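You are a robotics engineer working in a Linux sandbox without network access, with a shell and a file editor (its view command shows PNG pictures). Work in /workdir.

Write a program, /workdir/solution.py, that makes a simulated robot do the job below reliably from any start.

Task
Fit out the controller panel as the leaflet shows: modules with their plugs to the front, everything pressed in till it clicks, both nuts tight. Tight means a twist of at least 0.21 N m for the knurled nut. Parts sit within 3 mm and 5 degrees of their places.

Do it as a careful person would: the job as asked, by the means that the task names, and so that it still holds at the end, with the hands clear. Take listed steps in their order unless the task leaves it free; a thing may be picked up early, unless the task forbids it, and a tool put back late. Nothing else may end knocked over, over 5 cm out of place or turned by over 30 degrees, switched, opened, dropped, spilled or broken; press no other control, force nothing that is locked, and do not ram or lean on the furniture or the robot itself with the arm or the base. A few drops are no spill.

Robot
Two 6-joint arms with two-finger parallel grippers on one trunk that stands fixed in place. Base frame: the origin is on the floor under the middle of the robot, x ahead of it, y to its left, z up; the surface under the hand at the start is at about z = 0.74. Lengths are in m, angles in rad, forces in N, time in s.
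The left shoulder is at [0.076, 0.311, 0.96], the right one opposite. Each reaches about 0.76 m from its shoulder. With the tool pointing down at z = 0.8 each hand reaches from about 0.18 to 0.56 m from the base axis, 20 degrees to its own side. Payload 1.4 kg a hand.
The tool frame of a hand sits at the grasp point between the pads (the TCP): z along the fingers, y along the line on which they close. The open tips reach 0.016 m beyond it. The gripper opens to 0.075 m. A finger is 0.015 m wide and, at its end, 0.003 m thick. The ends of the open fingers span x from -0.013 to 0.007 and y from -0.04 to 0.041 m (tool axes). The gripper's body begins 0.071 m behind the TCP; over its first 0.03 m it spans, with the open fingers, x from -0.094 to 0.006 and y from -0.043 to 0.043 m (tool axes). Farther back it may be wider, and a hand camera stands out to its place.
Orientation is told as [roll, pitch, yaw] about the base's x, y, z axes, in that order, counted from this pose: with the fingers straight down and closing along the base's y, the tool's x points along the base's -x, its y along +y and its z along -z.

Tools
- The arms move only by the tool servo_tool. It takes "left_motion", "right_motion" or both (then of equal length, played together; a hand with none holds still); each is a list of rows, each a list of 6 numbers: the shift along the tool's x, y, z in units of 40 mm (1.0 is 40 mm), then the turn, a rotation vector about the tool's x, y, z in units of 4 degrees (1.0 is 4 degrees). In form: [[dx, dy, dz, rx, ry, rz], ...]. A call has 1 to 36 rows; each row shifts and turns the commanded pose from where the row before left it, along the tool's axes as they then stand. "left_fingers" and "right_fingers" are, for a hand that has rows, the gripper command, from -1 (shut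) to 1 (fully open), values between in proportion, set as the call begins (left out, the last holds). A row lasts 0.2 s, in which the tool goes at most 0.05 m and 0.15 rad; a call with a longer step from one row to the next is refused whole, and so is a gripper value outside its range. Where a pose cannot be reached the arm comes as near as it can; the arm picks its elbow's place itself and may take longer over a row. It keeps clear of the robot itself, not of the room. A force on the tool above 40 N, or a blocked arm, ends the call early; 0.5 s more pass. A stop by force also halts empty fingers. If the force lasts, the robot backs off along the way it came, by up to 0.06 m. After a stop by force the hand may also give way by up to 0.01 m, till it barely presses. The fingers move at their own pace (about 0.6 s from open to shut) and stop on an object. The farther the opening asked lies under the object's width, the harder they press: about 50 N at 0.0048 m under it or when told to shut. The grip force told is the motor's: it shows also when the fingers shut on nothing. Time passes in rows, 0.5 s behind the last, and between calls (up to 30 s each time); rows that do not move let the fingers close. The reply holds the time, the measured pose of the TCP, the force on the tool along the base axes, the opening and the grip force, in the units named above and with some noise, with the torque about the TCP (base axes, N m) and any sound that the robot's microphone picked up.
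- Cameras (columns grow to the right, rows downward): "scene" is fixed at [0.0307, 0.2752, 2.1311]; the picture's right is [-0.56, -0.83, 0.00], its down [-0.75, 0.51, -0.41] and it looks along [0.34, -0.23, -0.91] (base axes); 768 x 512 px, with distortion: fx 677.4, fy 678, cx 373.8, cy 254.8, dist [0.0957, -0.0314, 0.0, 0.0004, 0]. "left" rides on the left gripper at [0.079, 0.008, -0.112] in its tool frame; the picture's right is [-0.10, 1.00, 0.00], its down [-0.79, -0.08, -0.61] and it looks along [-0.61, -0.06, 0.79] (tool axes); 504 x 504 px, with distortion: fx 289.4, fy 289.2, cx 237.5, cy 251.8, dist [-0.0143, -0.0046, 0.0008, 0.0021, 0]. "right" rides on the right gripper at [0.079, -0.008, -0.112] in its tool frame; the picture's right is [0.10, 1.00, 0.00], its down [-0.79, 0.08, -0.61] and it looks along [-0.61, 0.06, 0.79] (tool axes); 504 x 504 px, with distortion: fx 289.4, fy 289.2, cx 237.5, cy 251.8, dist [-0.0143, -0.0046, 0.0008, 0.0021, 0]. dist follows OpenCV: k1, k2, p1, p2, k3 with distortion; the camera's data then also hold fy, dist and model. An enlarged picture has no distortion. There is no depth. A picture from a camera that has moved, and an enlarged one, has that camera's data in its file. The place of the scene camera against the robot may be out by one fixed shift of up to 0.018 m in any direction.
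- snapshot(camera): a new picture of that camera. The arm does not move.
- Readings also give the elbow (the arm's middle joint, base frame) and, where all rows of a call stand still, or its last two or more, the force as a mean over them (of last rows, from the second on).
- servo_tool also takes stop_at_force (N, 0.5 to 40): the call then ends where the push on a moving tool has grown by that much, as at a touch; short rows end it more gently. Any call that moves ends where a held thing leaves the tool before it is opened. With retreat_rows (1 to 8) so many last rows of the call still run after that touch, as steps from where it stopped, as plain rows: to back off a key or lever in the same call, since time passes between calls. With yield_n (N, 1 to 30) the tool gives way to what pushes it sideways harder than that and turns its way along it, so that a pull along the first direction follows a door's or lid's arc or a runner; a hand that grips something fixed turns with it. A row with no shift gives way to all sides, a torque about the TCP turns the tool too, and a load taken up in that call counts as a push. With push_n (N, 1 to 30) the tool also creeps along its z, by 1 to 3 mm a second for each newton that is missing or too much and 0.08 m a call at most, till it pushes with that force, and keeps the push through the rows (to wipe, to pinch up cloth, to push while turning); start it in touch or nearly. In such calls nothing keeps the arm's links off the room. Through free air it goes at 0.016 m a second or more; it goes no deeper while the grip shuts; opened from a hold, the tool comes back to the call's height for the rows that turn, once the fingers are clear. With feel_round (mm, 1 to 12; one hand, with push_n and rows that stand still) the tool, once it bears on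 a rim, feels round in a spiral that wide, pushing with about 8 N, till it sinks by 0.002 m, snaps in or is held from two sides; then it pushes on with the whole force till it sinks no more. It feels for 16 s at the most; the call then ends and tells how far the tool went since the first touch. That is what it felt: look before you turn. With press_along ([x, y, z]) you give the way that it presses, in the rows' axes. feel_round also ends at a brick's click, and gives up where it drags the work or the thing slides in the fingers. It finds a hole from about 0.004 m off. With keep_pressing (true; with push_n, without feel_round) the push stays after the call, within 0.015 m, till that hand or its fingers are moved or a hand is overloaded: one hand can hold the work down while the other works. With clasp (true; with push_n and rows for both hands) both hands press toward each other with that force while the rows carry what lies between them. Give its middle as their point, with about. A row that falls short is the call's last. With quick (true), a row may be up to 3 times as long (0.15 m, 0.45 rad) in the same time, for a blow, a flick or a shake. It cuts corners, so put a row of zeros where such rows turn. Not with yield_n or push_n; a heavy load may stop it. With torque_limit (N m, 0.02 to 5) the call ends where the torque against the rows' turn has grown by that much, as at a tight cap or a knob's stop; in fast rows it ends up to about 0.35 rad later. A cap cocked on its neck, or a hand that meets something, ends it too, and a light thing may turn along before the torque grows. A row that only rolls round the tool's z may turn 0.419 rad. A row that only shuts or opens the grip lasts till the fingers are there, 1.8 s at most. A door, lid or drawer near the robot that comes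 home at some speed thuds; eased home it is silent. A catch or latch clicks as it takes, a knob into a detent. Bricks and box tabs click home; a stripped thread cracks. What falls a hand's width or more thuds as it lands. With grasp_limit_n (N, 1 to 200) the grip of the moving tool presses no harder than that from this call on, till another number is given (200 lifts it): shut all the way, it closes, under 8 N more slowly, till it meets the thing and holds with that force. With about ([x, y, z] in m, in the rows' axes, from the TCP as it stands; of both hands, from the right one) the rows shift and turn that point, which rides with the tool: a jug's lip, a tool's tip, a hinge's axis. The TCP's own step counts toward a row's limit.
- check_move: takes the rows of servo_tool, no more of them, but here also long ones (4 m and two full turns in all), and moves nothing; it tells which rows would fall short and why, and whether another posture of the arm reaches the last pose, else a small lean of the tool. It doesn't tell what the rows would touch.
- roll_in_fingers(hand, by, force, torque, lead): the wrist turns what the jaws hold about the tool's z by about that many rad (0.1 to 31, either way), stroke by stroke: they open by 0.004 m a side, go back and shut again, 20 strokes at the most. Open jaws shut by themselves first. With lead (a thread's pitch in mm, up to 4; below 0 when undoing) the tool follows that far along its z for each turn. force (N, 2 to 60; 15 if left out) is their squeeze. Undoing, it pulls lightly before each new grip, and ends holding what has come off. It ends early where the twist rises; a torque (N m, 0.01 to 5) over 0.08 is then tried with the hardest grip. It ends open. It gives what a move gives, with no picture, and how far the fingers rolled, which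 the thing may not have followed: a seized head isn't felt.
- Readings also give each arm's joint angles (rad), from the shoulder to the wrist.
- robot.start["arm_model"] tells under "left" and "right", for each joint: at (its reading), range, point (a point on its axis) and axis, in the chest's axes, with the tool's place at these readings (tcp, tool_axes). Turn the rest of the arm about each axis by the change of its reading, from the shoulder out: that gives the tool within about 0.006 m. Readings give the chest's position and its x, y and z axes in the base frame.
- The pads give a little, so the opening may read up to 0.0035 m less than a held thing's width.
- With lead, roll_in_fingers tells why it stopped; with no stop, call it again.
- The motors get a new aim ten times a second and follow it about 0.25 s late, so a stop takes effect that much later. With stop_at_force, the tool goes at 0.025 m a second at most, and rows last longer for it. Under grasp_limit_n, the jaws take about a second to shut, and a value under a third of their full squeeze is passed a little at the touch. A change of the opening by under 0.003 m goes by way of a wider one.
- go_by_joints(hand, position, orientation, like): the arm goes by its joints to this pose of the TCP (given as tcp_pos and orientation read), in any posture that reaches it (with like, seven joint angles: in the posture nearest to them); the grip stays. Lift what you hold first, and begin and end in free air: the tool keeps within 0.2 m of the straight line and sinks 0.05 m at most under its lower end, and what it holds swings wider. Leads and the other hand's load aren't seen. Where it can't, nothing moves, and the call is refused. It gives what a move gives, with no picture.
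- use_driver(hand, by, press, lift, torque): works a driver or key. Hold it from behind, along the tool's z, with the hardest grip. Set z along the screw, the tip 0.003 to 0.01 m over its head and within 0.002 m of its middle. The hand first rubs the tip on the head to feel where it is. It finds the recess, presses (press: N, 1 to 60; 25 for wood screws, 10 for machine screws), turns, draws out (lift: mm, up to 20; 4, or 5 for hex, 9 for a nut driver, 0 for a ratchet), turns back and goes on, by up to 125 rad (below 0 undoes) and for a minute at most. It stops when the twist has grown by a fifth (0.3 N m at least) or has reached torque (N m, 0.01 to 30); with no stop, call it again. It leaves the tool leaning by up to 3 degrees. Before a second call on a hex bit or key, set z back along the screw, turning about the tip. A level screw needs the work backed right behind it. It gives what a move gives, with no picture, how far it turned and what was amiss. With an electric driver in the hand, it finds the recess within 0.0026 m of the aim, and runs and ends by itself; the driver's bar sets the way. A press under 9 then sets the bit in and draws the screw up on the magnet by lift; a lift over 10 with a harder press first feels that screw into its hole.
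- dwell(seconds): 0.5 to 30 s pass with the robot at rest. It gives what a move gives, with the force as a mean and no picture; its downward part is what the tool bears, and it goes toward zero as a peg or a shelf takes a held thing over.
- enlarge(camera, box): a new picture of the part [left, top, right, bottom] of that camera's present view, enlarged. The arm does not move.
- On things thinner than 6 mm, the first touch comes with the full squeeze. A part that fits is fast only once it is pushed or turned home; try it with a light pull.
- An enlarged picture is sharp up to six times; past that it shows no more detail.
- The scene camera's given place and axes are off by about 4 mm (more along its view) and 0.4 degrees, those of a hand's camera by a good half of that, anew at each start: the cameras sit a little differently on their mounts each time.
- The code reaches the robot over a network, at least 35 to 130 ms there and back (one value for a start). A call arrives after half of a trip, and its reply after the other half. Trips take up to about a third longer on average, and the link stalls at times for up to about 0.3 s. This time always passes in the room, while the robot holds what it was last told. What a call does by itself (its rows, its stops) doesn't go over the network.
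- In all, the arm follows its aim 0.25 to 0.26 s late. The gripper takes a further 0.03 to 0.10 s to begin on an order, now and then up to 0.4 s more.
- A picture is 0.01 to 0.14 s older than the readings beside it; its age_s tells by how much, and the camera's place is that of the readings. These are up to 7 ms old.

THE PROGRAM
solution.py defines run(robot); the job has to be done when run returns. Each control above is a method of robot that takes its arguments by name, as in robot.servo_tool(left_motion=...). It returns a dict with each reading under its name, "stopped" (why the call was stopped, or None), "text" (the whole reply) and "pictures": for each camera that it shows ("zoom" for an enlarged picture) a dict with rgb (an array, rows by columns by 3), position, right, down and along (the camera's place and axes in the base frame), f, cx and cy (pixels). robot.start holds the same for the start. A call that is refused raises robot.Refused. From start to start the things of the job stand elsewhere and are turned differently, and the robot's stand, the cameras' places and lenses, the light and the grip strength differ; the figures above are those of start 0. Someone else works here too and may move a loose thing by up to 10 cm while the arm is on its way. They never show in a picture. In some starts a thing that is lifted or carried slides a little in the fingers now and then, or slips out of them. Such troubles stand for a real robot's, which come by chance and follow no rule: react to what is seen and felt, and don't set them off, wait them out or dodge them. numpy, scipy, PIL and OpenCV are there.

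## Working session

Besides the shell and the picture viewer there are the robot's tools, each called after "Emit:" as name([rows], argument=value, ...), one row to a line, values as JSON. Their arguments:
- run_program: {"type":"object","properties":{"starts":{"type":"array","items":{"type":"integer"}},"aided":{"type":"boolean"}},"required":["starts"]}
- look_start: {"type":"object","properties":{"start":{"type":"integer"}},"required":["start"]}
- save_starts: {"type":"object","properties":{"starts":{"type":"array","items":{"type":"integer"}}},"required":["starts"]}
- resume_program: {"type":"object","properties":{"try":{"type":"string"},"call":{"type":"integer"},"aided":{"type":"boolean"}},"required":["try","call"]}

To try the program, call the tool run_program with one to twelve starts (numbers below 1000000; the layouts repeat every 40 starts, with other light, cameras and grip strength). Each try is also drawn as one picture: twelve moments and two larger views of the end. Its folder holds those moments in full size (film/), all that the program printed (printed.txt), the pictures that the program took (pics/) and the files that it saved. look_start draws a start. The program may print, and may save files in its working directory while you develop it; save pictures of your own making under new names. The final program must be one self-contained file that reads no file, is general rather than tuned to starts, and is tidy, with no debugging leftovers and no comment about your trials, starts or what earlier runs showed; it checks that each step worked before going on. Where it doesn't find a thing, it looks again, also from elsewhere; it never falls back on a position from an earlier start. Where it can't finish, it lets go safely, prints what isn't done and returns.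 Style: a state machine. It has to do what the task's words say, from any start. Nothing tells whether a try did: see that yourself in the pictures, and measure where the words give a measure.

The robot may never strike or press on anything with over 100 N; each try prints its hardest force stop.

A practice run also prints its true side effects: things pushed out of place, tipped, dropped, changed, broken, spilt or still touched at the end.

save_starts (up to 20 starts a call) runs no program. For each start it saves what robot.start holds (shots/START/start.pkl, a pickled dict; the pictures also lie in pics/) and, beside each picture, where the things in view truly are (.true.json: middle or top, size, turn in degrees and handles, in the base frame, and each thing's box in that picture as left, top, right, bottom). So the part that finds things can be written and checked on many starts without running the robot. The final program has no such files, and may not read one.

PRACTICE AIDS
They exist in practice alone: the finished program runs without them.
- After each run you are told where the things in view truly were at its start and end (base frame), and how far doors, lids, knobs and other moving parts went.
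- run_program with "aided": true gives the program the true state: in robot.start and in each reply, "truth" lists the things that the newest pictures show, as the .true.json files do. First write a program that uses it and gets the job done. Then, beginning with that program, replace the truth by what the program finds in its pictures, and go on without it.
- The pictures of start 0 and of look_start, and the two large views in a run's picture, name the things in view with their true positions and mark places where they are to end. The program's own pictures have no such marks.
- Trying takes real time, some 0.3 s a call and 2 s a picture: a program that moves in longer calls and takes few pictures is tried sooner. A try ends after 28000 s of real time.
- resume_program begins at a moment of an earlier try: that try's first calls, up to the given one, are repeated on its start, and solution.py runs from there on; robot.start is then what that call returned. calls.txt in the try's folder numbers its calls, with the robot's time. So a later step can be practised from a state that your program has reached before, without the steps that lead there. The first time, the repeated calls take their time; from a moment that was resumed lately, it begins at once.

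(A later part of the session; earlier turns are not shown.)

Emit:
run_program(starts=[172,96,162,89,5,14,3,17,9,165,170,179])

```text
start 172: the program ran to its end; ended at 1696 s after 924 calls; force stops 1, the hardest at 40 N; side effects: none; picture: runs/030_start172/film.png
truly, at the start (base frame, m): hold-down bar middle [0.67, -0.152, 0.751], turned -111.0 degrees; processor module middle [0.731, 0.318, 0.772], turned -107.0 degrees; safety module middle [0.637, 0.38, 0.772], turned -94.0 degrees; input module middle [0.703, 0.252, 0.772], turned -84.0 degrees; output module middle [0.626, 0.22, 0.772], turned -92.0 degrees; terminal plug middle [0.48, 0.363, 0.754], turned -90.0 degrees; terminal plug middle [0.48, 0.287, 0.754], turned -90.0 degrees; terminal plug middle [0.48, 0.401, 0.754], turned -90.0 degrees; terminal plug middle [0.48, 0.325, 0.754], turned -90.0 degrees; terminal plug middle [0.48, 0.249, 0.754], turned -90.0 degrees; plug-in relay middle [0.437, -0.136, 0.76], turned -130.0 degrees; plug-in relay middle [0.499, -0.224, 0.76], turned -79.0 degrees; plug-in relay middle [0.373, -0.238, 0.76], turned -102.0 degrees; plug-in relay middle [0.492, -0.361, 0.76], turned -83.0 degrees; blade fuse middle [0.565, -0.225, 0.759], turned -90.0 degrees; blade fuse middle [0.565, -0.263, 0.759], turned -90.0 degrees
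truly, at the end (base frame, m): hold-down bar middle [0.527, 0.082, 0.798], turned -91.0 degrees; power module middle [0.617, 0.092, 0.779], turned -90.0 degrees; processor module middle [0.617, 0.061, 0.779], turned -90.0 degrees; safety module middle [0.617, 0.03, 0.779], turned -90.0 degrees; input module middle [0.617, -0.001, 0.779], turned -90.0 degrees; output module middle [0.616, -0.032, 0.78], turned -90.0 degrees; terminal plug middle [0.605, 0.093, 0.816], turned -91.0 degrees; terminal plug middle [0.605, 0.062, 0.816], turned -90.0 degrees; terminal plug middle [0.605, 0.03, 0.816], turned -89.0 degrees; terminal plug middle [0.605, -0.001, 0.816], turned -89.0 degrees; terminal plug middle [0.603, -0.032, 0.817], turned -90.0 degrees; plug-in relay middle [0.527, 0.126, 0.774], turned -90.0 degrees; plug-in relay middle [0.527, 0.066, 0.775], turned 90.0 degrees; plug-in relay middle [0.527, 0.035, 0.774], turned -90.0 degrees; plug-in relay middle [0.527, 0.096, 0.774], turned -90.0 degrees; blade fuse middle [0.527, -0.042, 0.767], turned -90.0 degrees
hover: the part slipped out of the fingers
set_down: the part slipped out of the fingers
A nut stands a twist that reads 0.62 N m.
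A nut stands a twist that reads 0.62 N m.
The panel is fitted out.

start 96: the program ran to its end; ended at 1443 s after 806 calls; force stops 0; side effects: none; picture: runs/030_start96/film.png
truly, at the start (base frame, m): hold-down bar middle [0.664, -0.238, 0.754], turned -85.0 degrees; power module middle [0.565, 0.251, 0.772], turned -104.0 degrees; processor module middle [0.76, 0.216, 0.772], turned -106.0 degrees; safety module middle [0.637, 0.376, 0.772], turned -99.0 degrees; input module middle [0.673, 0.298, 0.772], turned -76.0 degrees; output module middle [0.555, 0.31, 0.772], turned -99.0 degrees; terminal plug middle [0.48, 0.363, 0.754], turned -90.0 degrees; terminal plug middle [0.48, 0.287, 0.754], turned -90.0 degrees; terminal plug middle [0.48, 0.401, 0.754], turned -90.0 degrees; terminal plug middle [0.48, 0.325, 0.754], turned -90.0 degrees; terminal plug middle [0.48, 0.249, 0.754], turned -90.0 degrees; plug-in relay middle [0.42, -0.178, 0.76], turned -97.0 degrees; plug-in relay middle [0.458, -0.224, 0.76], turned -123.0 degrees; plug-in relay middle [0.578, -0.331, 0.76], turned -101.0 degrees; blade fuse middle [0.565, -0.225, 0.759], turned -90.0 degrees; blade fuse middle [0.565, -0.263, 0.759], turned -90.0 degrees
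truly, at the end (base frame, m): hold-down bar middle [0.526, 0.08, 0.798], turned -90.0 degrees; power module middle [0.617, 0.092, 0.779], turned -90.0 degrees; processor module middle [0.617, 0.061, 0.779], turned -90.0 degrees; safety module middle [0.617, 0.03, 0.779], turned -90.0 degrees; input module middle [0.617, -0.001, 0.779], turned -90.0 degrees; output module middle [0.617, -0.032, 0.779], turned -90.0 degrees; terminal plug middle [0.605, 0.093, 0.816], turned -91.0 degrees; terminal plug middle [0.605, 0.061, 0.816], turned -91.0 degrees; terminal plug middle [0.604, 0.03, 0.816], turned -90.0 degrees; terminal plug middle [0.605, 0.0, 0.816], turned -89.0 degrees; terminal plug middle [0.605, -0.032, 0.816], turned -90.0 degrees; plug-in relay middle [0.527, 0.126, 0.774], turned -89.0 degrees; plug-in relay middle [0.527, 0.066, 0.774], turned -90.0 degrees; plug-in relay middle [0.527, 0.036, 0.775], turned -90.0 degrees; plug-in relay middle [0.527, 0.096, 0.775], turned 90.0 degrees; blade fuse middle [0.527, -0.042, 0.767], turned -90.0 degrees
screw: stopped in row 17 (left hand): the held thing left the tool; the commanded pose is now the measured one
A nut stands a twist that reads 0.57 N m.
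screw: stopped in row 17 (left hand): the held thing left the tool; the commanded pose is now the measured one
A nut stands a twist that reads 0.61 N m.
The panel is fitted out.

start 162: the program ran to its end; ended at 1500 s after 814 calls; force stops 1, the hardest at 40 N; side effects: none; picture: runs/030_start162/film.png
truly, at the start (base frame, m): hold-down bar middle [0.669, -0.234, 0.754], turned -87.0 degrees; power module middle [0.577, 0.242, 0.772], turned -72.0 degrees; processor module middle [0.744, 0.321, 0.772], turned -55.0 degrees; safety module middle [0.582, 0.425, 0.772], turned -124.0 degrees; input module middle [0.653, 0.306, 0.772], turned -99.0 degrees; output module middle [0.566, 0.333, 0.772], turned -100.0 degrees; terminal plug middle [0.48, 0.363, 0.754], turned -90.0 degrees; terminal plug middle [0.48, 0.287, 0.754], turned -90.0 degrees; terminal plug middle [0.48, 0.401, 0.754], turned -90.0 degrees; terminal plug middle [0.48, 0.325, 0.754], turned -90.0 degrees; terminal plug middle [0.48, 0.249, 0.754], turned -90.0 degrees; plug-in relay middle [0.386, -0.144, 0.76], turned -97.0 degrees; plug-in relay middle [0.498, -0.247, 0.76], turned -85.0 degrees; plug-in relay middle [0.486, -0.295, 0.76], turned -64.0 degrees; plug-in relay middle [0.371, -0.24, 0.76], turned -54.0 degrees; blade fuse middle [0.565, -0.225, 0.759], turned -90.0 degrees
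truly, at the end (base frame, m): hold-down bar middle [0.527, 0.081, 0.798], turned -89.0 degrees; power module middle [0.617, 0.093, 0.779], turned -90.0 degrees; processor module middle [0.617, 0.061, 0.779], turned -90.0 degrees; safety module middle [0.617, 0.031, 0.779], turned -90.0 degrees; input module middle [0.616, -0.001, 0.779], turned -90.0 degrees; output module middle [0.617, -0.032, 0.779], turned -90.0 degrees; terminal plug middle [0.605, 0.094, 0.816], turned -92.0 degrees; terminal plug middle [0.605, 0.062, 0.816], turned -91.0 degrees; terminal plug middle [0.605, 0.031, 0.817], turned -89.0 degrees; terminal plug middle [0.603, -0.001, 0.816], turned -90.0 degrees; terminal plug middle [0.604, -0.032, 0.817], turned -90.0 degrees; plug-in relay middle [0.527, 0.126, 0.774], turned -90.0 degrees; plug-in relay middle [0.527, 0.066, 0.774], turned 90.0 degrees; plug-in relay middle [0.527, 0.036, 0.774], turned 90.0 degrees; plug-in relay middle [0.527, 0.096, 0.775], turned 90.0 degrees; blade fuse middle [0.527, -0.042, 0.767], turned -90.0 degrees
land: stopped in row 11 (left hand): the force on the tool passed its limit at 40 N (the readings are from after the stop); the commanded pose is now the measured one
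A nut stands a twist that reads 0.56 N m.
screw: stopped in row 12 (left hand): the held thing left the tool; the commanded pose is now the measured one
A nut stands a twist that reads 0.55 N m.
The panel is fitted out.

start 89: the program ran to its end; ended at 1475 s after 807 calls; force stops 0; side effects: none; picture: runs/030_start89/film.png
truly, at the start (base frame, m): hold-down bar middle [0.663, -0.273, 0.754], turned -94.0 degrees; power module middle [0.581, 0.237, 0.772], turned -83.0 degrees; processor module middle [0.784, 0.317, 0.772], turned -116.0 degrees; safety module middle [0.644, 0.416, 0.772], turned -47.0 degrees; input module middle [0.745, 0.241, 0.772], turned -117.0 degrees; output module middle [0.561, 0.343, 0.772], turned -101.0 degrees; terminal plug middle [0.48, 0.363, 0.754], turned -90.0 degrees; terminal plug middle [0.48, 0.287, 0.754], turned -90.0 degrees; terminal plug middle [0.48, 0.401, 0.754], turned -90.0 degrees; terminal plug middle [0.48, 0.325, 0.754], turned -90.0 degrees; terminal plug middle [0.48, 0.249, 0.754], turned -90.0 degrees; plug-in relay middle [0.436, -0.117, 0.76], turned -108.0 degrees; plug-in relay middle [0.507, -0.221, 0.76], turned -70.0 degrees; plug-in relay middle [0.441, -0.302, 0.76], turned -83.0 degrees; plug-in relay middle [0.589, -0.386, 0.76], turned -113.0 degrees; blade fuse middle [0.565, -0.225, 0.759], turned -90.0 degrees
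truly, at the end (base frame, m): hold-down bar middle [0.526, 0.08, 0.798], turned -90.0 degrees; power module middle [0.617, 0.092, 0.779], turned -90.0 degrees; processor module middle [0.617, 0.061, 0.779], turned -90.0 degrees; safety module middle [0.617, 0.03, 0.779], turned -90.0 degrees; input module middle [0.617, -0.001, 0.779], turned -91.0 degrees; output module middle [0.617, -0.032, 0.779], turned -90.0 degrees; terminal plug middle [0.605, 0.093, 0.816], turned -91.0 degrees; terminal plug middle [0.605, 0.062, 0.816], turned -91.0 degrees; terminal plug middle [0.605, 0.031, 0.816], turned -89.0 degrees; terminal plug middle [0.604, -0.001, 0.816], turned -90.0 degrees; terminal plug middle [0.604, -0.032, 0.817], turned -90.0 degrees; plug-in relay middle [0.527, 0.126, 0.774], turned -90.0 degrees; plug-in relay middle [0.527, 0.096, 0.775], turned 90.0 degrees; plug-in relay middle [0.527, 0.036, 0.775], turned 91.0 degrees; plug-in relay middle [0.527, 0.066, 0.774], turned -90.0 degrees; blade fuse middle [0.527, -0.042, 0.767], turned -90.0 degrees
A nut stands a twist that reads 0.63 N m.
screw: stopped in row 15 (left hand): the held thing left the tool; the commanded pose is now the measured one
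A nut stands a twist that reads 0.57 N m.
The panel is fitted out.

start 5: the program ran to its end; ended at 2101 s after 1226 calls; force stops 0; side effects: wc power is still touched; wc processor plug is still touched; picture: runs/030_start5/film.png
truly, at the start (base frame, m): hold-down bar middle [0.667, -0.255, 0.754], turned -87.0 degrees; power module middle [0.557, 0.247, 0.772], turned -106.0 degrees; processor module middle [0.659, 0.318, 0.772], turned -86.0 degrees; safety module middle [0.579, 0.42, 0.772], turned -51.0 degrees; input module middle [0.648, 0.234, 0.772], turned -93.0 degrees; output module middle [0.563, 0.31, 0.772], turned -98.0 degrees; terminal plug middle [0.48, 0.363, 0.754], turned -90.0 degrees; terminal plug middle [0.48, 0.287, 0.754], turned -90.0 degrees; terminal plug middle [0.48, 0.401, 0.754], turned -90.0 degrees; terminal plug middle [0.48, 0.325, 0.754], turned -90.0 degrees; terminal plug middle [0.48, 0.249, 0.754], turned -90.0 degrees; plug-in relay middle [0.455, -0.176, 0.76], turned -74.0 degrees; plug-in relay middle [0.418, -0.13, 0.76], turned -104.0 degrees; plug-in relay middle [0.44, -0.264, 0.76], turned -86.0 degrees; plug-in relay middle [0.393, -0.215, 0.76], turned -89.0 degrees; blade fuse middle [0.565, -0.225, 0.759], turned -90.0 degrees
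truly, at the end (base frame, m): hold-down bar middle [0.667, -0.255, 0.754], turned -87.0 degrees; power module middle [0.617, 0.092, 0.779], turned -90.0 degrees; processor module middle [0.617, 0.061, 0.779], turned -90.0 degrees; safety module middle [0.617, 0.031, 0.78], turned -90.0 degrees; input module middle [0.617, 0.001, 0.78], turned -90.0 degrees; output module middle [0.617, -0.032, 0.779], turned -91.0 degrees; terminal plug middle [0.436, 0.349, 0.751], turned -51.0 degrees; terminal plug middle [0.604, 0.092, 0.816], turned -89.0 degrees; terminal plug middle [0.48, 0.401, 0.754], turned -90.0 degrees; terminal plug middle [0.48, 0.325, 0.754], turned -90.0 degrees; terminal plug middle [0.48, 0.249, 0.754], turned -90.0 degrees; plug-in relay middle [0.418, -0.13, 0.76], turned -104.0 degrees; blade fuse middle [0.565, -0.225, 0.759], turned -90.0 degrees; blade fuse middle [0.565, -0.263, 0.759], turned -90.0 degrees; knurled nut middle [0.567, -0.349, 0.747], turned -93.0 degrees; knurled nut middle [0.614, -0.295, 0.747], turned -57.0 degrees
hover: the part slipped out of the fingers
hover: the part slipped out of the fingers
pick: the part slipped out of the fingers
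hover: the part slipped out of the fingers
dev time limit

start 14: the program ran to its end; ended at 2101 s after 1249 calls; force stops 0; side effects: none; picture: runs/030_start14/film.png
truly, at the start (base frame, m): hold-down bar middle [0.667, -0.253, 0.754], turned -94.0 degrees; power module middle [0.549, 0.262, 0.772], turned -103.0 degrees; processor module middle [0.777, 0.315, 0.772], turned -70.0 degrees; safety module middle [0.651, 0.356, 0.772], turned -60.0 degrees; input module middle [0.753, 0.228, 0.772], turned -85.0 degrees; output module middle [0.664, 0.238, 0.772], turned -73.0 degrees; terminal plug middle [0.48, 0.363, 0.754], turned -90.0 degrees; terminal plug middle [0.48, 0.287, 0.754], turned -90.0 degrees; terminal plug middle [0.48, 0.401, 0.754], turned -90.0 degrees; terminal plug middle [0.48, 0.325, 0.754], turned -90.0 degrees; terminal plug middle [0.48, 0.249, 0.754], turned -90.0 degrees; plug-in relay middle [0.402, -0.072, 0.76], turned -98.0 degrees; plug-in relay middle [0.382, -0.164, 0.76], turned -126.0 degrees; plug-in relay middle [0.436, -0.316, 0.76], turned -114.0 degrees; plug-in relay middle [0.491, -0.363, 0.76], turned -85.0 degrees; blade fuse middle [0.565, -0.225, 0.759], turned -90.0 degrees
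truly, at the end (base frame, m): hold-down bar middle [0.667, -0.253, 0.754], turned -94.0 degrees; power module middle [0.617, 0.093, 0.78], turned -90.0 degrees; processor module middle [0.617, 0.061, 0.779], turned -90.0 degrees; safety module middle [0.617, 0.03, 0.779], turned -91.0 degrees; input module middle [0.617, -0.001, 0.779], turned -90.0 degrees; output module middle [0.711, 0.065, 0.754], turned -123.0 degrees; terminal plug middle [0.604, 0.094, 0.817], turned 89.0 degrees; terminal plug middle [0.605, 0.061, 0.816], turned -90.0 degrees; terminal plug middle [0.605, 0.03, 0.816], turned 91.0 degrees; terminal plug middle [0.605, -0.001, 0.816], turned -90.0 degrees; plug-in relay middle [0.442, -0.024, 0.76], turned -95.0 degrees; plug-in relay middle [0.396, -0.142, 0.751], turned 55.0 degrees; plug-in relay middle [0.527, 0.127, 0.775], turned -91.0 degrees; plug-in relay middle [0.527, 0.095, 0.775], turned -91.0 degrees; blade fuse middle [0.565, -0.225, 0.759], turned -90.0 degrees; blade fuse middle [0.565, -0.263, 0.759], turned -90.0 degrees
hover: the part slipped out of the fingers
pick: the part slipped out of the fingers
hover: the part slipped out of the fingers
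gave up on red module
pick: the part slipped out of the fingers
hover: the part slipped out of the fingers
pick: the part slipped out of the fingers
hover: the part slipped out of the fingers
hover: the part slipped out of the fingers
hover: the part slipped out of the fingers
dev time limit

start 3: the program ran to its end; ended at 1007 s after 582 calls; force stops 0; side effects: none; picture: runs/030_start3/film.png
truly, at the start (base frame, m): hold-down bar middle [0.678, -0.272, 0.754], turned -79.0 degrees; power module middle [0.587, 0.26, 0.772], turned -81.0 degrees; processor module middle [0.763, 0.285, 0.772], turned -108.0 degrees; safety module middle [0.645, 0.348, 0.772], turned -90.0 degrees; input module middle [0.679, 0.294, 0.772], turned -73.0 degrees; output module middle [0.558, 0.344, 0.772], turned -89.0 degrees; terminal plug middle [0.48, 0.363, 0.754], turned -90.0 degrees; terminal plug middle [0.48, 0.287, 0.754], turned -90.0 degrees; terminal plug middle [0.48, 0.401, 0.754], turned -90.0 degrees; terminal plug middle [0.48, 0.325, 0.754], turned -90.0 degrees; terminal plug middle [0.48, 0.249, 0.754], turned -90.0 degrees; plug-in relay middle [0.447, -0.119, 0.76], turned -132.0 degrees; plug-in relay middle [0.414, -0.23, 0.76], turned -100.0 degrees; plug-in relay middle [0.493, -0.257, 0.76], turned -119.0 degrees; plug-in relay middle [0.491, -0.367, 0.76], turned -49.0 degrees; blade fuse middle [0.565, -0.225, 0.759], turned -90.0 degrees
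truly, at the end (base frame, m): hold-down bar middle [0.678, -0.272, 0.754], turned -79.0 degrees; power module middle [0.587, 0.262, 0.772], turned -76.0 degrees; processor module middle [0.777, 0.327, 0.754], turned -114.0 degrees; safety module middle [0.645, 0.348, 0.772], turned -90.0 degrees; input module middle [0.647, 0.223, 0.754], turned 14.0 degrees; output module middle [0.743, 0.282, 0.768], turned -124.0 degrees; terminal plug middle [0.48, 0.287, 0.754], turned -90.0 degrees; terminal plug middle [0.48, 0.325, 0.754], turned -90.0 degrees; terminal plug middle [0.48, 0.249, 0.754], turned -90.0 degrees; plug-in relay middle [0.447, -0.119, 0.76], turned -132.0 degrees; plug-in relay middle [0.414, -0.23, 0.76], turned -100.0 degrees; plug-in relay middle [0.493, -0.257, 0.76], turned -119.0 degrees; plug-in relay middle [0.491, -0.367, 0.76], turned -49.0 degrees; blade fuse middle [0.565, -0.225, 0.759], turned -90.0 degrees; blade fuse middle [0.565, -0.263, 0.759], turned -90.0 degrees; blade fuse middle [0.565, -0.187, 0.759], turned -90.0 degrees
carry: the part slipped out of the fingers
carry: the part slipped out of the fingers
dev time limit

start 17: the program ran to its end; ended at 1031 s after 585 calls; force stops 0; side effects: none; picture: runs/030_start17/film.png
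truly, at the start (base frame, m): hold-down bar middle [0.692, -0.277, 0.749], turned -101.0 degrees; power module middle [0.574, 0.262, 0.772], turned -84.0 degrees; processor module middle [0.658, 0.337, 0.772], turned -91.0 degrees; safety module middle [0.668, 0.404, 0.772], turned -114.0 degrees; input module middle [0.654, 0.287, 0.772], turned -97.0 degrees; output module middle [0.546, 0.331, 0.772], turned -79.0 degrees; terminal plug middle [0.48, 0.363, 0.754], turned -90.0 degrees; terminal plug middle [0.48, 0.287, 0.754], turned -90.0 degrees; terminal plug middle [0.48, 0.401, 0.754], turned -90.0 degrees; terminal plug middle [0.48, 0.325, 0.754], turned -90.0 degrees; terminal plug middle [0.48, 0.249, 0.754], turned -90.0 degrees; plug-in relay middle [0.426, -0.102, 0.76], turned -68.0 degrees; plug-in relay middle [0.481, -0.234, 0.76], turned -66.0 degrees; plug-in relay middle [0.449, -0.172, 0.76], turned -53.0 degrees; plug-in relay middle [0.353, -0.233, 0.76], turned -49.0 degrees; blade fuse middle [0.565, -0.225, 0.759], turned -90.0 degrees
truly, at the end (base frame, m): hold-down bar middle [0.692, -0.277, 0.749], turned -101.0 degrees; power module middle [0.575, 0.261, 0.772], turned -82.0 degrees; processor module middle [0.658, 0.337, 0.772], turned -91.0 degrees; safety module middle [0.668, 0.404, 0.772], turned -114.0 degrees; input module middle [0.654, 0.287, 0.772], turned -97.0 degrees; output module middle [0.546, 0.334, 0.772], turned -77.0 degrees; terminal plug middle [0.48, 0.362, 0.754], turned -90.0 degrees; terminal plug middle [0.48, 0.287, 0.754], turned -90.0 degrees; terminal plug middle [0.48, 0.401, 0.754], turned -90.0 degrees; terminal plug middle [0.48, 0.325, 0.754], turned -90.0 degrees; terminal plug middle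 [0.48, 0.249, 0.754], turned -90.0 degrees; plug-in relay middle [0.426, -0.102, 0.76], turned -68.0 degrees; plug-in relay middle [0.481, -0.234, 0.76], turned -66.0 degrees; plug-in relay middle [0.449, -0.172, 0.76], turned -53.0 degrees; plug-in relay middle [0.353, -0.233, 0.76], turned -49.0 degrees; blade fuse middle [0.565, -0.225, 0.759], turned -90.0 degrees
carry: the part slipped out of the fingers
carry: the part slipped out of the fingers
carry: the part slipped out of the fingers
carry: the part slipped out of the fingers
carry: the part slipped out of the fingers
carry: the part slipped out of the fingers
dev time limit

start 9: the program ran to its end; ended at 1003 s after 614 calls; force stops 0; side effects: none; picture: runs/030_start9/film.png
truly, at the start (base frame, m): hold-down bar middle [0.663, -0.273, 0.754], turned -94.0 degrees; power module middle [0.581, 0.237, 0.772], turned -83.0 degrees; processor module middle [0.784, 0.317, 0.772], turned -116.0 degrees; safety module middle [0.644, 0.416, 0.772], turned -47.0 degrees; input module middle [0.745, 0.241, 0.772], turned -117.0 degrees; output module middle [0.561, 0.343, 0.772], turned -101.0 degrees; terminal plug middle [0.48, 0.363, 0.754], turned -90.0 degrees; terminal plug middle [0.48, 0.287, 0.754], turned -90.0 degrees; terminal plug middle [0.48, 0.401, 0.754], turned -90.0 degrees; terminal plug middle [0.48, 0.325, 0.754], turned -90.0 degrees; terminal plug middle [0.48, 0.249, 0.754], turned -90.0 degrees; plug-in relay middle [0.436, -0.117, 0.76], turned -108.0 degrees; plug-in relay middle [0.507, -0.221, 0.76], turned -70.0 degrees; plug-in relay middle [0.441, -0.302, 0.76], turned -83.0 degrees; plug-in relay middle [0.589, -0.386, 0.76], turned -113.0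 degrees; blade fuse middle [0.565, -0.225, 0.759], turned -90.0 degrees
truly, at the end (base frame, m): hold-down bar middle [0.433, -0.285, 0.744], turned -160.0 degrees; power module middle [0.581, 0.237, 0.772], turned -83.0 degrees; processor module middle [0.784, 0.317, 0.772], turned -116.0 degrees; safety module middle [0.644, 0.416, 0.772], turned -47.0 degrees; input module middle [0.745, 0.241, 0.772], turned -117.0 degrees; output module middle [0.561, 0.343, 0.772], turned -101.0 degrees; terminal plug middle [0.48, 0.363, 0.754], turned -90.0 degrees; terminal plug middle [0.48, 0.287, 0.754], turned -90.0 degrees; terminal plug middle [0.48, 0.401, 0.754], turned -90.0 degrees; terminal plug middle [0.48, 0.325, 0.754], turned -90.0 degrees; terminal plug middle [0.48, 0.249, 0.754], turned -90.0 degrees; plug-in relay middle [0.436, -0.117, 0.76], turned -108.0 degrees; plug-in relay middle [0.516, -0.166, 0.754], turned -170.0 degrees; plug-in relay middle [0.41, -0.329, 0.751], turned 19.0 degrees; plug-in relay middle [0.587, -0.423, 0.751], turned 112.0 degrees; blade fuse middle [0.565, -0.225, 0.759], turned -90.0 degrees
carry: the part slipped out of the fingers
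carry: the part slipped out of the fingers
carry: the part slipped out of the fingers
carry: the part slipped out of the fingers
carry: the part slipped out of the fingers
pick: out of reach
recover: out of reach
drag: out of reach
approach: out of reach
look_around: out of reach
approach: out of reach
look_around: out of reach
approach: out of reach
look_around: out of reach
dev time limit

start 165: the program ran to its end; ended at 1688 s after 926 calls; force stops 0; side effects: none; picture: runs/030_start165/film.png
truly, at the start (base frame, m): hold-down bar middle [0.667, -0.256, 0.754], turned -87.0 degrees; power module middle [0.557, 0.247, 0.772], turned -106.0 degrees; processor module middle [0.659, 0.318, 0.772], turned -86.0 degrees; safety module middle [0.579, 0.42, 0.772], turned -51.0 degrees; input module middle [0.648, 0.234, 0.772], turned -93.0 degrees; output module middle [0.563, 0.309, 0.772], turned -99.0 degrees; terminal plug middle [0.48, 0.363, 0.754], turned -90.0 degrees; terminal plug middle [0.48, 0.287, 0.754], turned -90.0 degrees; terminal plug middle [0.48, 0.401, 0.754], turned -90.0 degrees; terminal plug middle [0.48, 0.325, 0.754], turned -90.0 degrees; terminal plug middle [0.48, 0.249, 0.754], turned -90.0 degrees; plug-in relay middle [0.455, -0.176, 0.76], turned -74.0 degrees; plug-in relay middle [0.418, -0.13, 0.76], turned -104.0 degrees; plug-in relay middle [0.44, -0.264, 0.76], turned -86.0 degrees; plug-in relay middle [0.393, -0.215, 0.76], turned -89.0 degrees; blade fuse middle [0.565, -0.225, 0.759], turned -90.0 degrees
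truly, at the end (base frame, m): hold-down bar middle [0.528, 0.082, 0.798], turned -90.0 degrees; power module middle [0.617, 0.092, 0.779], turned -90.0 degrees; processor module middle [0.617, 0.061, 0.779], turned -90.0 degrees; safety module middle [0.617, 0.03, 0.779], turned -90.0 degrees; input module middle [0.617, -0.001, 0.779], turned -90.0 degrees; output module middle [0.617, -0.032, 0.779], turned -90.0 degrees; terminal plug middle [0.605, 0.093, 0.816], turned -91.0 degrees; terminal plug middle [0.605, 0.062, 0.816], turned -91.0 degrees; terminal plug middle [0.605, 0.031, 0.816], turned -90.0 degrees; terminal plug middle [0.604, -0.001, 0.816], turned -89.0 degrees; terminal plug middle [0.604, -0.032, 0.817], turned -90.0 degrees; plug-in relay middle [0.527, 0.126, 0.774], turned -90.0 degrees; plug-in relay middle [0.527, 0.066, 0.774], turned -90.0 degrees; plug-in relay middle [0.527, 0.035, 0.774], turned -90.0 degrees; plug-in relay middle [0.527, 0.096, 0.775], turned -89.0 degrees; blade fuse middle [0.527, -0.042, 0.767], turned -90.0 degrees
calibrate: the arm was held up
A nut stands a twist that reads 0.57 N m.
A nut stands a twist that reads 0.67 N m.
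The panel is fitted out.

start 170: the program ran to its end; ended at 1641 s after 888 calls; force stops 0; side effects: none; picture: runs/030_start170/film.png
truly, at the start (base frame, m): hold-down bar middle [0.697, -0.254, 0.749], turned -83.0 degrees; power module middle [0.55, 0.241, 0.772], turned -108.0 degrees; processor module middle [0.69, 0.374, 0.772], turned -77.0 degrees; safety module middle [0.564, 0.388, 0.772], turned -82.0 degrees; input module middle [0.69, 0.257, 0.772], turned -69.0 degrees; output module middle [0.539, 0.323, 0.772], turned -111.0 degrees; terminal plug middle [0.48, 0.363, 0.754], turned -90.0 degrees; terminal plug middle [0.48, 0.287, 0.754], turned -90.0 degrees; terminal plug middle [0.48, 0.401, 0.754], turned -90.0 degrees; terminal plug middle [0.48, 0.325, 0.754], turned -90.0 degrees; terminal plug middle [0.48, 0.249, 0.754], turned -90.0 degrees; plug-in relay middle [0.427, -0.157, 0.76], turned -90.0 degrees; plug-in relay middle [0.387, -0.111, 0.76], turned -77.0 degrees; plug-in relay middle [0.413, -0.295, 0.76], turned -79.0 degrees; plug-in relay middle [0.46, -0.331, 0.76], turned -96.0 degrees; blade fuse middle [0.565, -0.225, 0.759], turned -90.0 degrees
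truly, at the end (base frame, m): hold-down bar middle [0.528, 0.081, 0.798], turned -90.0 degrees; power module middle [0.617, 0.092, 0.779], turned -90.0 degrees; processor module middle [0.617, 0.061, 0.779], turned -90.0 degrees; safety module middle [0.617, 0.03, 0.779], turned -90.0 degrees; input module middle [0.616, -0.001, 0.779], turned -90.0 degrees; output module middle [0.617, -0.032, 0.779], turned -90.0 degrees; terminal plug middle [0.605, 0.092, 0.816], turned -90.0 degrees; terminal plug middle [0.605, 0.061, 0.816], turned -91.0 degrees; terminal plug middle [0.605, 0.03, 0.817], turned -91.0 degrees; terminal plug middle [0.604, -0.001, 0.816], turned -89.0 degrees; terminal plug middle [0.604, -0.033, 0.817], turned -89.0 degrees; plug-in relay middle [0.527, 0.036, 0.775], turned -90.0 degrees; plug-in relay middle [0.527, 0.096, 0.775], turned -90.0 degrees; plug-in relay middle [0.527, 0.126, 0.775], turned -90.0 degrees; plug-in relay middle [0.527, 0.066, 0.775], turned -90.0 degrees; blade fuse middle [0.527, -0.042, 0.767], turned -90.0 degrees
screw: the arm was held up
A nut stands a twist that reads 0.59 N m.
A nut stands a twist that reads 0.66 N m.
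The panel is fitted out.

start 179: the program ran to its end; ended at 1608 s after 899 calls; force stops 0; side effects: none; picture: runs/030_start179/film.png
truly, at the start (base frame, m): hold-down bar middle [0.708, -0.222, 0.744], turned -94.0 degrees; power module middle [0.551, 0.241, 0.772], turned -89.0 degrees; processor module middle [0.653, 0.38, 0.772], turned -97.0 degrees; safety module middle [0.694, 0.311, 0.772], turned -72.0 degrees; input module middle [0.657, 0.248, 0.772], turned -68.0 degrees; output module middle [0.592, 0.32, 0.772], turned -92.0 degrees; terminal plug middle [0.48, 0.363, 0.754], turned -90.0 degrees; terminal plug middle [0.48, 0.287, 0.754], turned -90.0 degrees; terminal plug middle [0.48, 0.401, 0.754], turned -90.0 degrees; terminal plug middle [0.48, 0.325, 0.754], turned -90.0 degrees; terminal plug middle [0.48, 0.249, 0.754], turned -90.0 degrees; plug-in relay middle [0.353, -0.053, 0.76], turned -97.0 degrees; plug-in relay middle [0.465, -0.209, 0.76], turned -131.0 degrees; plug-in relay middle [0.408, -0.284, 0.76], turned -109.0 degrees; plug-in relay middle [0.396, -0.332, 0.76], turned -84.0 degrees; blade fuse middle [0.565, -0.225, 0.759], turned -90.0 degrees
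truly, at the end (base frame, m): hold-down bar middle [0.527, 0.08, 0.798], turned -90.0 degrees; power module middle [0.617, 0.092, 0.779], turned -90.0 degrees; processor module middle [0.617, 0.061, 0.779], turned -90.0 degrees; safety module middle [0.617, 0.03, 0.779], turned -90.0 degrees; input module middle [0.617, -0.001, 0.779], turned -90.0 degrees; output module middle [0.616, -0.032, 0.78], turned -90.0 degrees; terminal plug middle [0.604, 0.092, 0.816], turned -90.0 degrees; terminal plug middle [0.605, 0.062, 0.816], turned -91.0 degrees; terminal plug middle [0.604, 0.03, 0.816], turned -90.0 degrees; terminal plug middle [0.605, -0.001, 0.816], turned -90.0 degrees; terminal plug middle [0.603, -0.033, 0.817], turned -90.0 degrees; plug-in relay middle [0.527, 0.126, 0.775], turned -91.0 degrees; plug-in relay middle [0.527, 0.095, 0.774], turned -91.0 degrees; plug-in relay middle [0.527, 0.036, 0.774], turned -90.0 degrees; plug-in relay middle [0.527, 0.066, 0.774], turned 90.0 degrees; blade fuse middle [0.527, -0.042, 0.767], turned -90.0 degrees
pick: the part slipped out of the fingers
screw: stopped in row 16 (left hand): the held thing left the tool; the commanded pose is now the measured one
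A nut stands a twist that reads 0.55 N m.
A nut stands a twist that reads 0.59 N m.
The panel is fitted out.
```

```bash
cd /workdir; sort -k2 -n /tmp/mem030.txt | tail -1; pkill -f "sleep 20"; cat seq.py | head -30; for s in 5 14; do echo "--- $s"; grep "== \|DROP" runs/030_start$s/log.txt | awk '{ if ($3=="DROP") printf "\nDROP(%s %s %s) ", $4,$5,$2; else printf "%s ", $4}' | cut -c1-900; done
```

```text
06:29:39 2981 1003
import sys,re,glob
pat=sys.argv[1]; 
for run in sys.argv[2:]:
  for f in sorted(glob.glob(f'runs/{run}*/log.txt'),key=lambda f:int(re.search(r'start(\d+)',f)[1])):
    cur=None; out=[]
    def flush():
        if cur and re.search(pat,cur) and out: print(f.split('/')[1][4:],cur,':',' '.join(out))
    for l in open(f):
        m=re.match(r'\[(\d+) (\d+)s\] (.*)',l)
        if not m: continue
        c,t,x=m[1],m[2],m[3].strip(); x=re.sub(r'\s+',' ',x).replace('[ ','[')
        if x.startswith('=='):
            w=x.split(' ',2); st=w[1]; nm=w[2] if len(w)>2 else ''
            if st=='choose': continue
            if nm!=cur: flush(); cur=nm; out=[]
            if st in('regrip','press','push','back_off','set_down','look_around','find','fitted','pick','hover','reach_nut','tighten'): out.append({'press':'\n    PRESS','push':'PUSH','pick':'\n   pick','hover':'hov'}.get(st,st)+(f'@{c}' if st in('regrip','press','push','pick','look_around','back_off','reach_nut') else ''))
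            if st=='screw': out.append('s')
            if st=='land': out.append('.')
        elif 'heard: snap' in x: out.append('SNAP')
        elif x.startswith('TROUBLE'): out.append('!'+('blk' if 'blocked' in x else 'slip' if 'slipped' in x else 'left' if 'left the' in x else 'F40'))
        elif x.startswith('off seat'): out.append('off'+x[9:])
        elif re.match(r'(left|right) lean \d+ to',x): out.append('('+re.sub(r' tip.*skew \d+','',x).replace('left lean ','L').replace('right lean ','R').split(' cost')[0]+')')
        elif x.startswith('pressed'): out.append(x.split()[1]+x.split()[3]+'/'+x.split()[5]+'N')
        elif 'GIVING' in x: out.append('GIVEUP')
    flush()
--- 5
survey calibrate take_stock tour choose plan approach pick 
DROP(grey module 115s]) carry hover land adjust land push let_go check fitted choose plan approach pick 
DROP(white module 152s]) carry hover land push regrip push let_go check fitted choose plan approach pick carry hover 
DROP(yellow module 200s]) recover choose find tour choose plan approach pick plan approach pick carry set_down look_around choose plan approach pick carry hover recover choose find tour choose plan approach pick carry set_down look_around choose plan approach pick carry hover land push regrip push let_go check fitted choose plan approach pick 
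DROP(blue module 498s]) recover choose find tour choose plan approach pick plan approach pick carry set_down look_around choose plan approach pick carry hover land push regrip push let_go check fitted choose plan approach look_around find tour choose plan approach pick plan approach pick 
DROP(red module 782s]) carry set_down look_around choose plan approach pick carry hover land adjust land push regrip push let_go check fitted choose plan approach pick carry hover 
DROP(grey plug 886s]) recover choose find tour choose plan find tour choose plan find tour choose plan approach plan approach pick plan approach pick look_around find tour choose plan approach pick carry hover land push let_go check press check press check press check press check press check press check plan approach pick carry hover land adjust land push adjust land push let_go check plan approach pick carry hover land push let_go check plan approach pick carry hover land adjust land push let_go check plan approach pick carry hover land push let_go check plan approach pick carry hover land adjust land adjust land push let_go check plan approach pick carry hover land push let_go check plan approach pick carry hover land push let_go check plan approach pick carry hover land push let_go check plan approach pick carry hover land push let_go check plan approach pick carry hover land push bac
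--- 14
survey calibrate take_stock tour choose plan approach pick 
DROP(grey module 114s]) carry hover recover choose find tour choose plan approach pick carry set_down look_around choose plan approach pick carry set_down look_around choose plan approach pick carry hover land push let_go check fitted choose plan approach pick 
DROP(white module 311s]) recover choose find tour choose plan approach pick carry hover land push regrip push let_go check fitted choose plan approach pick 
DROP(yellow module 448s]) carry hover land push regrip push let_go check fitted choose plan approach pick look_around choose plan approach pick 
DROP(blue module 506s]) carry hover land push regrip push let_go check press check fitted choose plan approach pick carry hover 
DROP(red module 583s]) recover choose find tour choose plan find tour choose plan find tour choose plan find tour choose plan find tour choose plan find tour choose plan find tour choose plan find tour choose plan find tour choose plan find tour choose plan finish choose plan approach pick 
DROP(grey plug 1272s]) recover choose find tour choose plan approach pick carry set_down look_around choose plan approach pick carry hover land push let_go check fitted choose plan approach pick carry hover 
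DROP(white plug 1416s]) recover choose find tour choose plan approach pick carry hover land adjust land adjust land push let_go check fitted choose plan approach pick 
DROP(yellow plug 1524s]) recover choose find tour choose plan approach pick look_around choose plan approach look_around choose plan approach look_around choose plan approach pick look_around find tour choose plan approach look_around choose plan approach pick look_around choose plan approach look_around choose plan approach pick carry set_down look_around choose plan approach pick plan approach pick carry set_down look_around choose plan approach pick carry hover land push let_go check fitted choose plan approach pick carry hover 
DROP(blue plug 1888s]) recover choose find tour choose plan approach pick carry hover land push let_go check fitted choose plan approach pick carry hover 
DROP(orange relay 1991s]) recover choose plan approach pick carry hover land adjust land push let_go check fitted choose plan approach pick carry hover 
DROP(teal relay 2061s]) recover choose plan approach pick carry hover land push let_go 
```

```bash
cd /workdir; grep -n "DROP grey plug" runs/030_start5/log.txt | cut -c1-120; awk '/DROP grey plug/{f=1} f' runs/030_start5/log.txt | grep "search \(grey\|white\)\|== \|NONE\|grey plug \[" | head -48 | cut -c1-170; grep "search \(grey\|white\) plug" runs/030_start5/log.txt | head -3
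```

```text
562:[529 886s]     DROP grey plug hover [492.  359.9 858.8   0.2  -0.3  -0.5]
[531 888s] == recover grey plug
[533 891s] == choose grey plug
[533 891s] == find grey plug
[568 928s]    search white plug 1.00 v3/7 19 [491. 282. 743.] up [  0.  -0. 100.] L1.91
[568 928s]    search white plug 0.52 v6/7 20 [446. 347. 740.] up [ -0.   0. 100.] L0.79
[568 928s]    search white plug 0.52 v6/7 20 [446. 347. 740.] up [ -0.   0. 100.] L0.79
[568 928s] == tour grey plug
[572 964s]    search white plug 0.63 v0/1 13 [739.  35. 740.] up [  0.   0. 100.] L1.40
[572 964s]     grey plug [739.  35. 740.   0.   0. 169.]
[572 964s] == choose grey plug
[572 964s] == plan grey plug
[572 964s]     grey plug NONE
[572 964s] == find grey plug
[606 1014s]    search white plug 0.99 v3/7 19 [491. 282. 743.] up [  0.   0. 100.] L1.97
[606 1014s]    search white plug 0.53 v6/7 20 [446. 347. 740.] up [ -0.   0. 100.] L0.77
[606 1014s]    search white plug 0.53 v6/7 20 [446. 347. 740.] up [ -0.   0. 100.] L0.77
[606 1014s] == tour grey plug
[610 1050s]    search white plug 0.53 v0/1 15 [721. -17. 740.] up [ -0.  -0. 100.] L0.99
[610 1050s]     grey plug [721. -17. 740.  -0.   0.  -3.]
[610 1050s] == choose grey plug
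[610 1050s] == plan grey plug
[610 1050s]     grey plug NONE
[610 1050s] == find grey plug
[644 1096s]    search white plug 0.99 v3/7 19 [491. 282. 743.] up [  0.   0. 100.] L1.88
[644 1096s]    search white plug 0.49 v6/7 20 [446. 347. 740.] up [ -0.   0. 100.] L0.78
[644 1096s]    search white plug 0.49 v6/7 20 [446. 347. 740.] up [ -0.   0. 100.] L0.78
[644 1096s] == tour grey plug
[648 1130s]    search white plug 0.46 v0/1 35 [611. -84. 770.] up [ 7.  8. 99.] L1.23
[648 1130s]     grey plug [611. -84. 770.   5.  -4.   3.]
[648 1130s] == choose grey plug
[648 1130s] == plan grey plug
[648 1130s] == approach grey plug
[651 1139s] == plan grey plug
[651 1139s] == approach grey plug
[654 1143s] == pick grey plug
[656 1145s] == plan grey plug
[656 1145s] == approach grey plug
[659 1150s] == pick grey plug
[668 1162s] == look_around grey plug
[672 1165s]    search white plug 0.43 v0/1 36 [608. -94. 767.] up [-15.  -9.  98.] L1.21
[672 1165s] == find grey plug
[707 1206s]    search white plug 0.99 v3/7 20 [491. 282. 743.] up [  0.  -0. 100.] L1.91
[707 1206s]    search white plug 0.53 v6/7 20 [446. 347. 740.] up [ -0.   0. 100.] L0.76
[707 1206s]    search white plug 0.53 v6/7 20 [446. 347. 740.] up [ -0.   0. 100.] L0.76
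[707 1206s] == tour grey plug
[711 1239s]    search white plug 0.47 v0/1 15 [ 806. -165.  751.] up [-82. -20.  54.] L2.62
[711 1239s]     grey plug [491. 282. 743.  -0.  -0.  -0.]
[711 1239s] == choose grey plug
[59 71s]    search white plug 1.00 v3/7 19 [491. 283. 743.] up [  0.  -0. 100.] L2.16
[59 71s]    search white plug 0.88 v4/7 24 [491. 358. 743.] up [  0.   0. 100.] L1.42
[173 244s]    search white plug 0.98 v3/7 19 [491. 282. 743.] up [  0.  -0. 100.] L1.92
```

```bash
cd /workdir; awk '/DROP red module/{f=1} f' runs/030_start14/log.txt | grep "DROP\|search red mod\|NONE\|red module \[\|cpu" | head -14 | cut -c1-170
```

```text
[362 583s]     DROP red module hover [671.5  91.7 863.1   1.4  -0.5   4.3]
[400 627s]    search red module 0.84 v5/7 83 [730.  76. 754.] up [  1. 100.   0.] L0.91
[400 627s]     red module [730.  76. 754.  87. -27. -26.]
[400 627s]     cpu 20s
[400 627s]     red module [730.  76. 754.  87. -27. -26.]
[400 627s]     red module NONE
[400 627s]     cpu 10s
[434 688s]    search red module 0.81 v5/7 82 [730.  77. 754.] up [  1. 100.   0.] L0.88
[434 688s]     red module [730.  77. 754.  87. -27. -26.]
[434 688s]     cpu 20s
[434 688s]     red module [730.  77. 754.  87. -27. -26.]
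[434 688s]     red module NONE
[434 688s]     cpu 9s
[467 748s]    search red module 0.00
```

```bash
cd /workdir; grep "== \|DROP\|TROUBLE\|tin bar [rlN\[]\|tug" runs/030_start9/log.txt | awk '/out of reach/{n++} {a[NR]=$0} n==1&&!s{s=NR} END{for(i=s-12;i<s+34&&i<=NR;i++)print a[i]}' | sed 's/  */ /g' | cut -c1-170; grep ">>" runs/030_start9/log.txt | grep -i reach | head -3 | cut -c1-420
```

```text
[388 583s] == choose tin bar
[388 583s] == plan tin bar
[388 583s] tin bar right lean 90 from 22 to -0 tip [-6. -2. 4.] skew 0 seat dz 0 cost 0.4
[388 583s] tug right tool [ -4.8 -1. 16.8 -14.1 139.4 5.1] hooked False spot [ 0. 4.4 18.1] way [-9.9 24.1 0. ] cost 3.8 bar [ 341.6 -238.9 751. 88.3 17.4 17.6]
[388 583s] == drag tin bar
[397 605s] == look_around tin bar
[401 609s] tin bar [ 337. -228. 740. 0. -0. 22.]
[401 609s] == choose tin bar
[401 609s] == plan tin bar
[401 609s] tin bar right lean 45 from 22 to 90 tip [-0. 0. 1.] skew 0 seat dz 0 cost 5.4
[401 609s] == approach tin bar
[404 617s] == pick tin bar
[408 622s] TROUBLE out of reach
[408 622s] == recover tin bar
[410 624s] TROUBLE out of reach
[410 624s] == recover tin bar
[413 630s] == look_around tin bar
[417 634s] tin bar [ 337. -228. 740. 0. -0. 22.]
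[417 634s] == choose tin bar
[417 634s] == plan tin bar
[417 634s] tin bar left lean 45 from -8 to -90 tip [-0. 0. 1.] skew 30 seat dz 0 cost 5.7
[417 634s] tug right tool [ -4.7 -1.6 16.8 -22.6 138.5 8.2] hooked True spot [78.7 -1.1 5. ] way [-98.1 19.5 0. ] cost 1.1 bar [ 336.7 -227.8 740. 0. -0.1 22.1]
[417 634s] == drag tin bar
[424 649s] TROUBLE out of reach
[424 649s] == recover tin bar
[427 654s] == look_around tin bar
[431 658s] tin bar None
[431 658s] == find tin bar
[467 696s] tin bar [177. 28. 751. 69. -69. -69.]
[467 696s] == tour tin bar
[467 696s] tin bar [177. 28. 751. 69. -69. -69.]
[467 696s] == choose tin bar
[467 696s] == plan tin bar
[467 696s] tin bar left lean 90 from 60 to 180 tip [14. 2. 4.] skew 30 seat dz 0 cost 5.4
[467 696s] == approach tin bar
[468 731s] TROUBLE out of reach
[468 731s] == recover tin bar
[471 734s] == look_around tin bar
[472 739s] TROUBLE out of reach
[472 739s] == recover tin bar
[475 742s] == choose tin bar
[475 742s] == find tin bar
[512 782s] tin bar [177. 29. 751. 69. -69. -69.]
[512 782s] == tour tin bar
[512 782s] tin bar [177. 29. 751. 69. -69. -69.]
[512 782s] == choose tin bar
[408 622s]    >> servo_tool None right hand out of reach, approached as far as the arm can: row 1 (row 1: the arm would meet the robot's body; short by 0.007 m and 0.017 rad)
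[410 624s]    >> servo_tool None right hand out of reach, approached as far as the arm can: row 1 (row 1: the arm would meet the robot's body; short by 0.004 m and 0.0 rad)
[424 649s]    >> servo_tool None right hand out of reach, approached as far as the arm can: row 8 (row 8: the arm would meet the robot's body; short by 0.006 m and 0.0 rad)
```

```bash
cd /workdir; for f in runs/029_start*/log.txt runs/030_start*/log.txt; do echo $(echo $f | cut -d/ -f2 | cut -c10-) $(awk '/== tour/{exit} /search white/{printf "%s %s %s | ", $5,$6,$NF}' $f); done
```

```text
161 module 0.91 L1.46 | module 0.90 L1.97 | plug 0.99 L1.88 | plug 0.85 L1.29 |
162
164 module 0.90 L1.62 | module 0.78 L2.51 | plug 0.99 L2.09 | plug 0.85 L1.39 |
172
173 module 0.90 L1.52 | module 0.90 L1.98 | plug 0.99 L2.03 | plug 0.86 L1.49 |
174 module 0.89 L1.38 | module 0.91 L1.82 | plug 0.99 L1.97 | plug 0.80 L1.32 |
177 module 0.92 L1.55 | module 0.74 L2.22 | plug 0.99 L2.08 | plug 0.73 L1.28 | module 0.78 L2.22 | plug 0.73 L1.28 |
43 module 0.85 L1.52 | module 0.69 L1.79 | plug 0.98 L2.04 | plug 0.80 L1.40 | module 0.88 L1.80 |
56 module 0.89 L1.51 | module 0.87 L1.88 | plug 0.99 L2.08 | plug 0.74 L1.28 | plug 0.74 L1.28 |
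89 module 0.93 L1.80 | module 0.84 L1.31 | plug 0.98 L2.06 | plug 0.73 L1.31 | plug 0.73 L1.31 |
96
99 module 0.88 L1.89 | module 0.85 L1.51 | plug 0.99 L2.02 | plug 0.77 L1.26 | plug 0.77 L1.26 |
14 module 0.88 L1.78 | module 0.87 L1.38 | plug 1.00 L1.95 | plug 0.81 L1.31 |
162 module 0.94 L1.57 | module 0.81 L1.84 | plug 0.87 L1.37 | plug 0.98 L1.82 |
165 module 0.86 L1.97 | module 0.89 L1.52 | plug 0.66 L2.13 | plug 0.66 L2.13 | plug 0.66 L2.13 | plug 0.23 L1.06 |
17 module 0.84 L1.60 | module 0.78 L2.50 | plug 0.99 L2.29 | plug 0.85 L1.33 | module 0.83 L2.50 |
170 module 0.93 L1.73 | module 0.94 L1.34 | plug 0.98 L1.96 | plug 0.89 L1.47 |
172 module 0.93 L1.43 | module 0.86 L1.89 | plug 0.99 L1.99 | plug 0.86 L1.29 |
179 module 0.93 L1.59 | module 0.92 L1.93 | plug 0.99 L2.05 | plug 0.85 L1.32 |
3 module 0.86 L1.47 | module 0.84 L1.92 | plug 1.00 L2.06 | plug 0.71 L1.31 | plug 0.71 L1.31 |
5 module 0.96 L1.68 | module 0.86 L2.01 | plug 1.00 L2.16 | plug 0.88 L1.42 |
89 module 0.93 L1.84 | module 0.84 L1.30 | plug 0.99 L2.02 | plug 0.74 L1.28 | plug 0.74 L1.28 |
9 module 0.95 L1.29 | module 0.91 L1.94 | plug 0.98 L2.01 | plug 0.81 L1.31 |
96 module 0.89 L1.82 | module 0.84 L1.51 | plug 0.98 L2.12 | plug 0.72 L1.31 | plug 0.72 L1.31 |
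```

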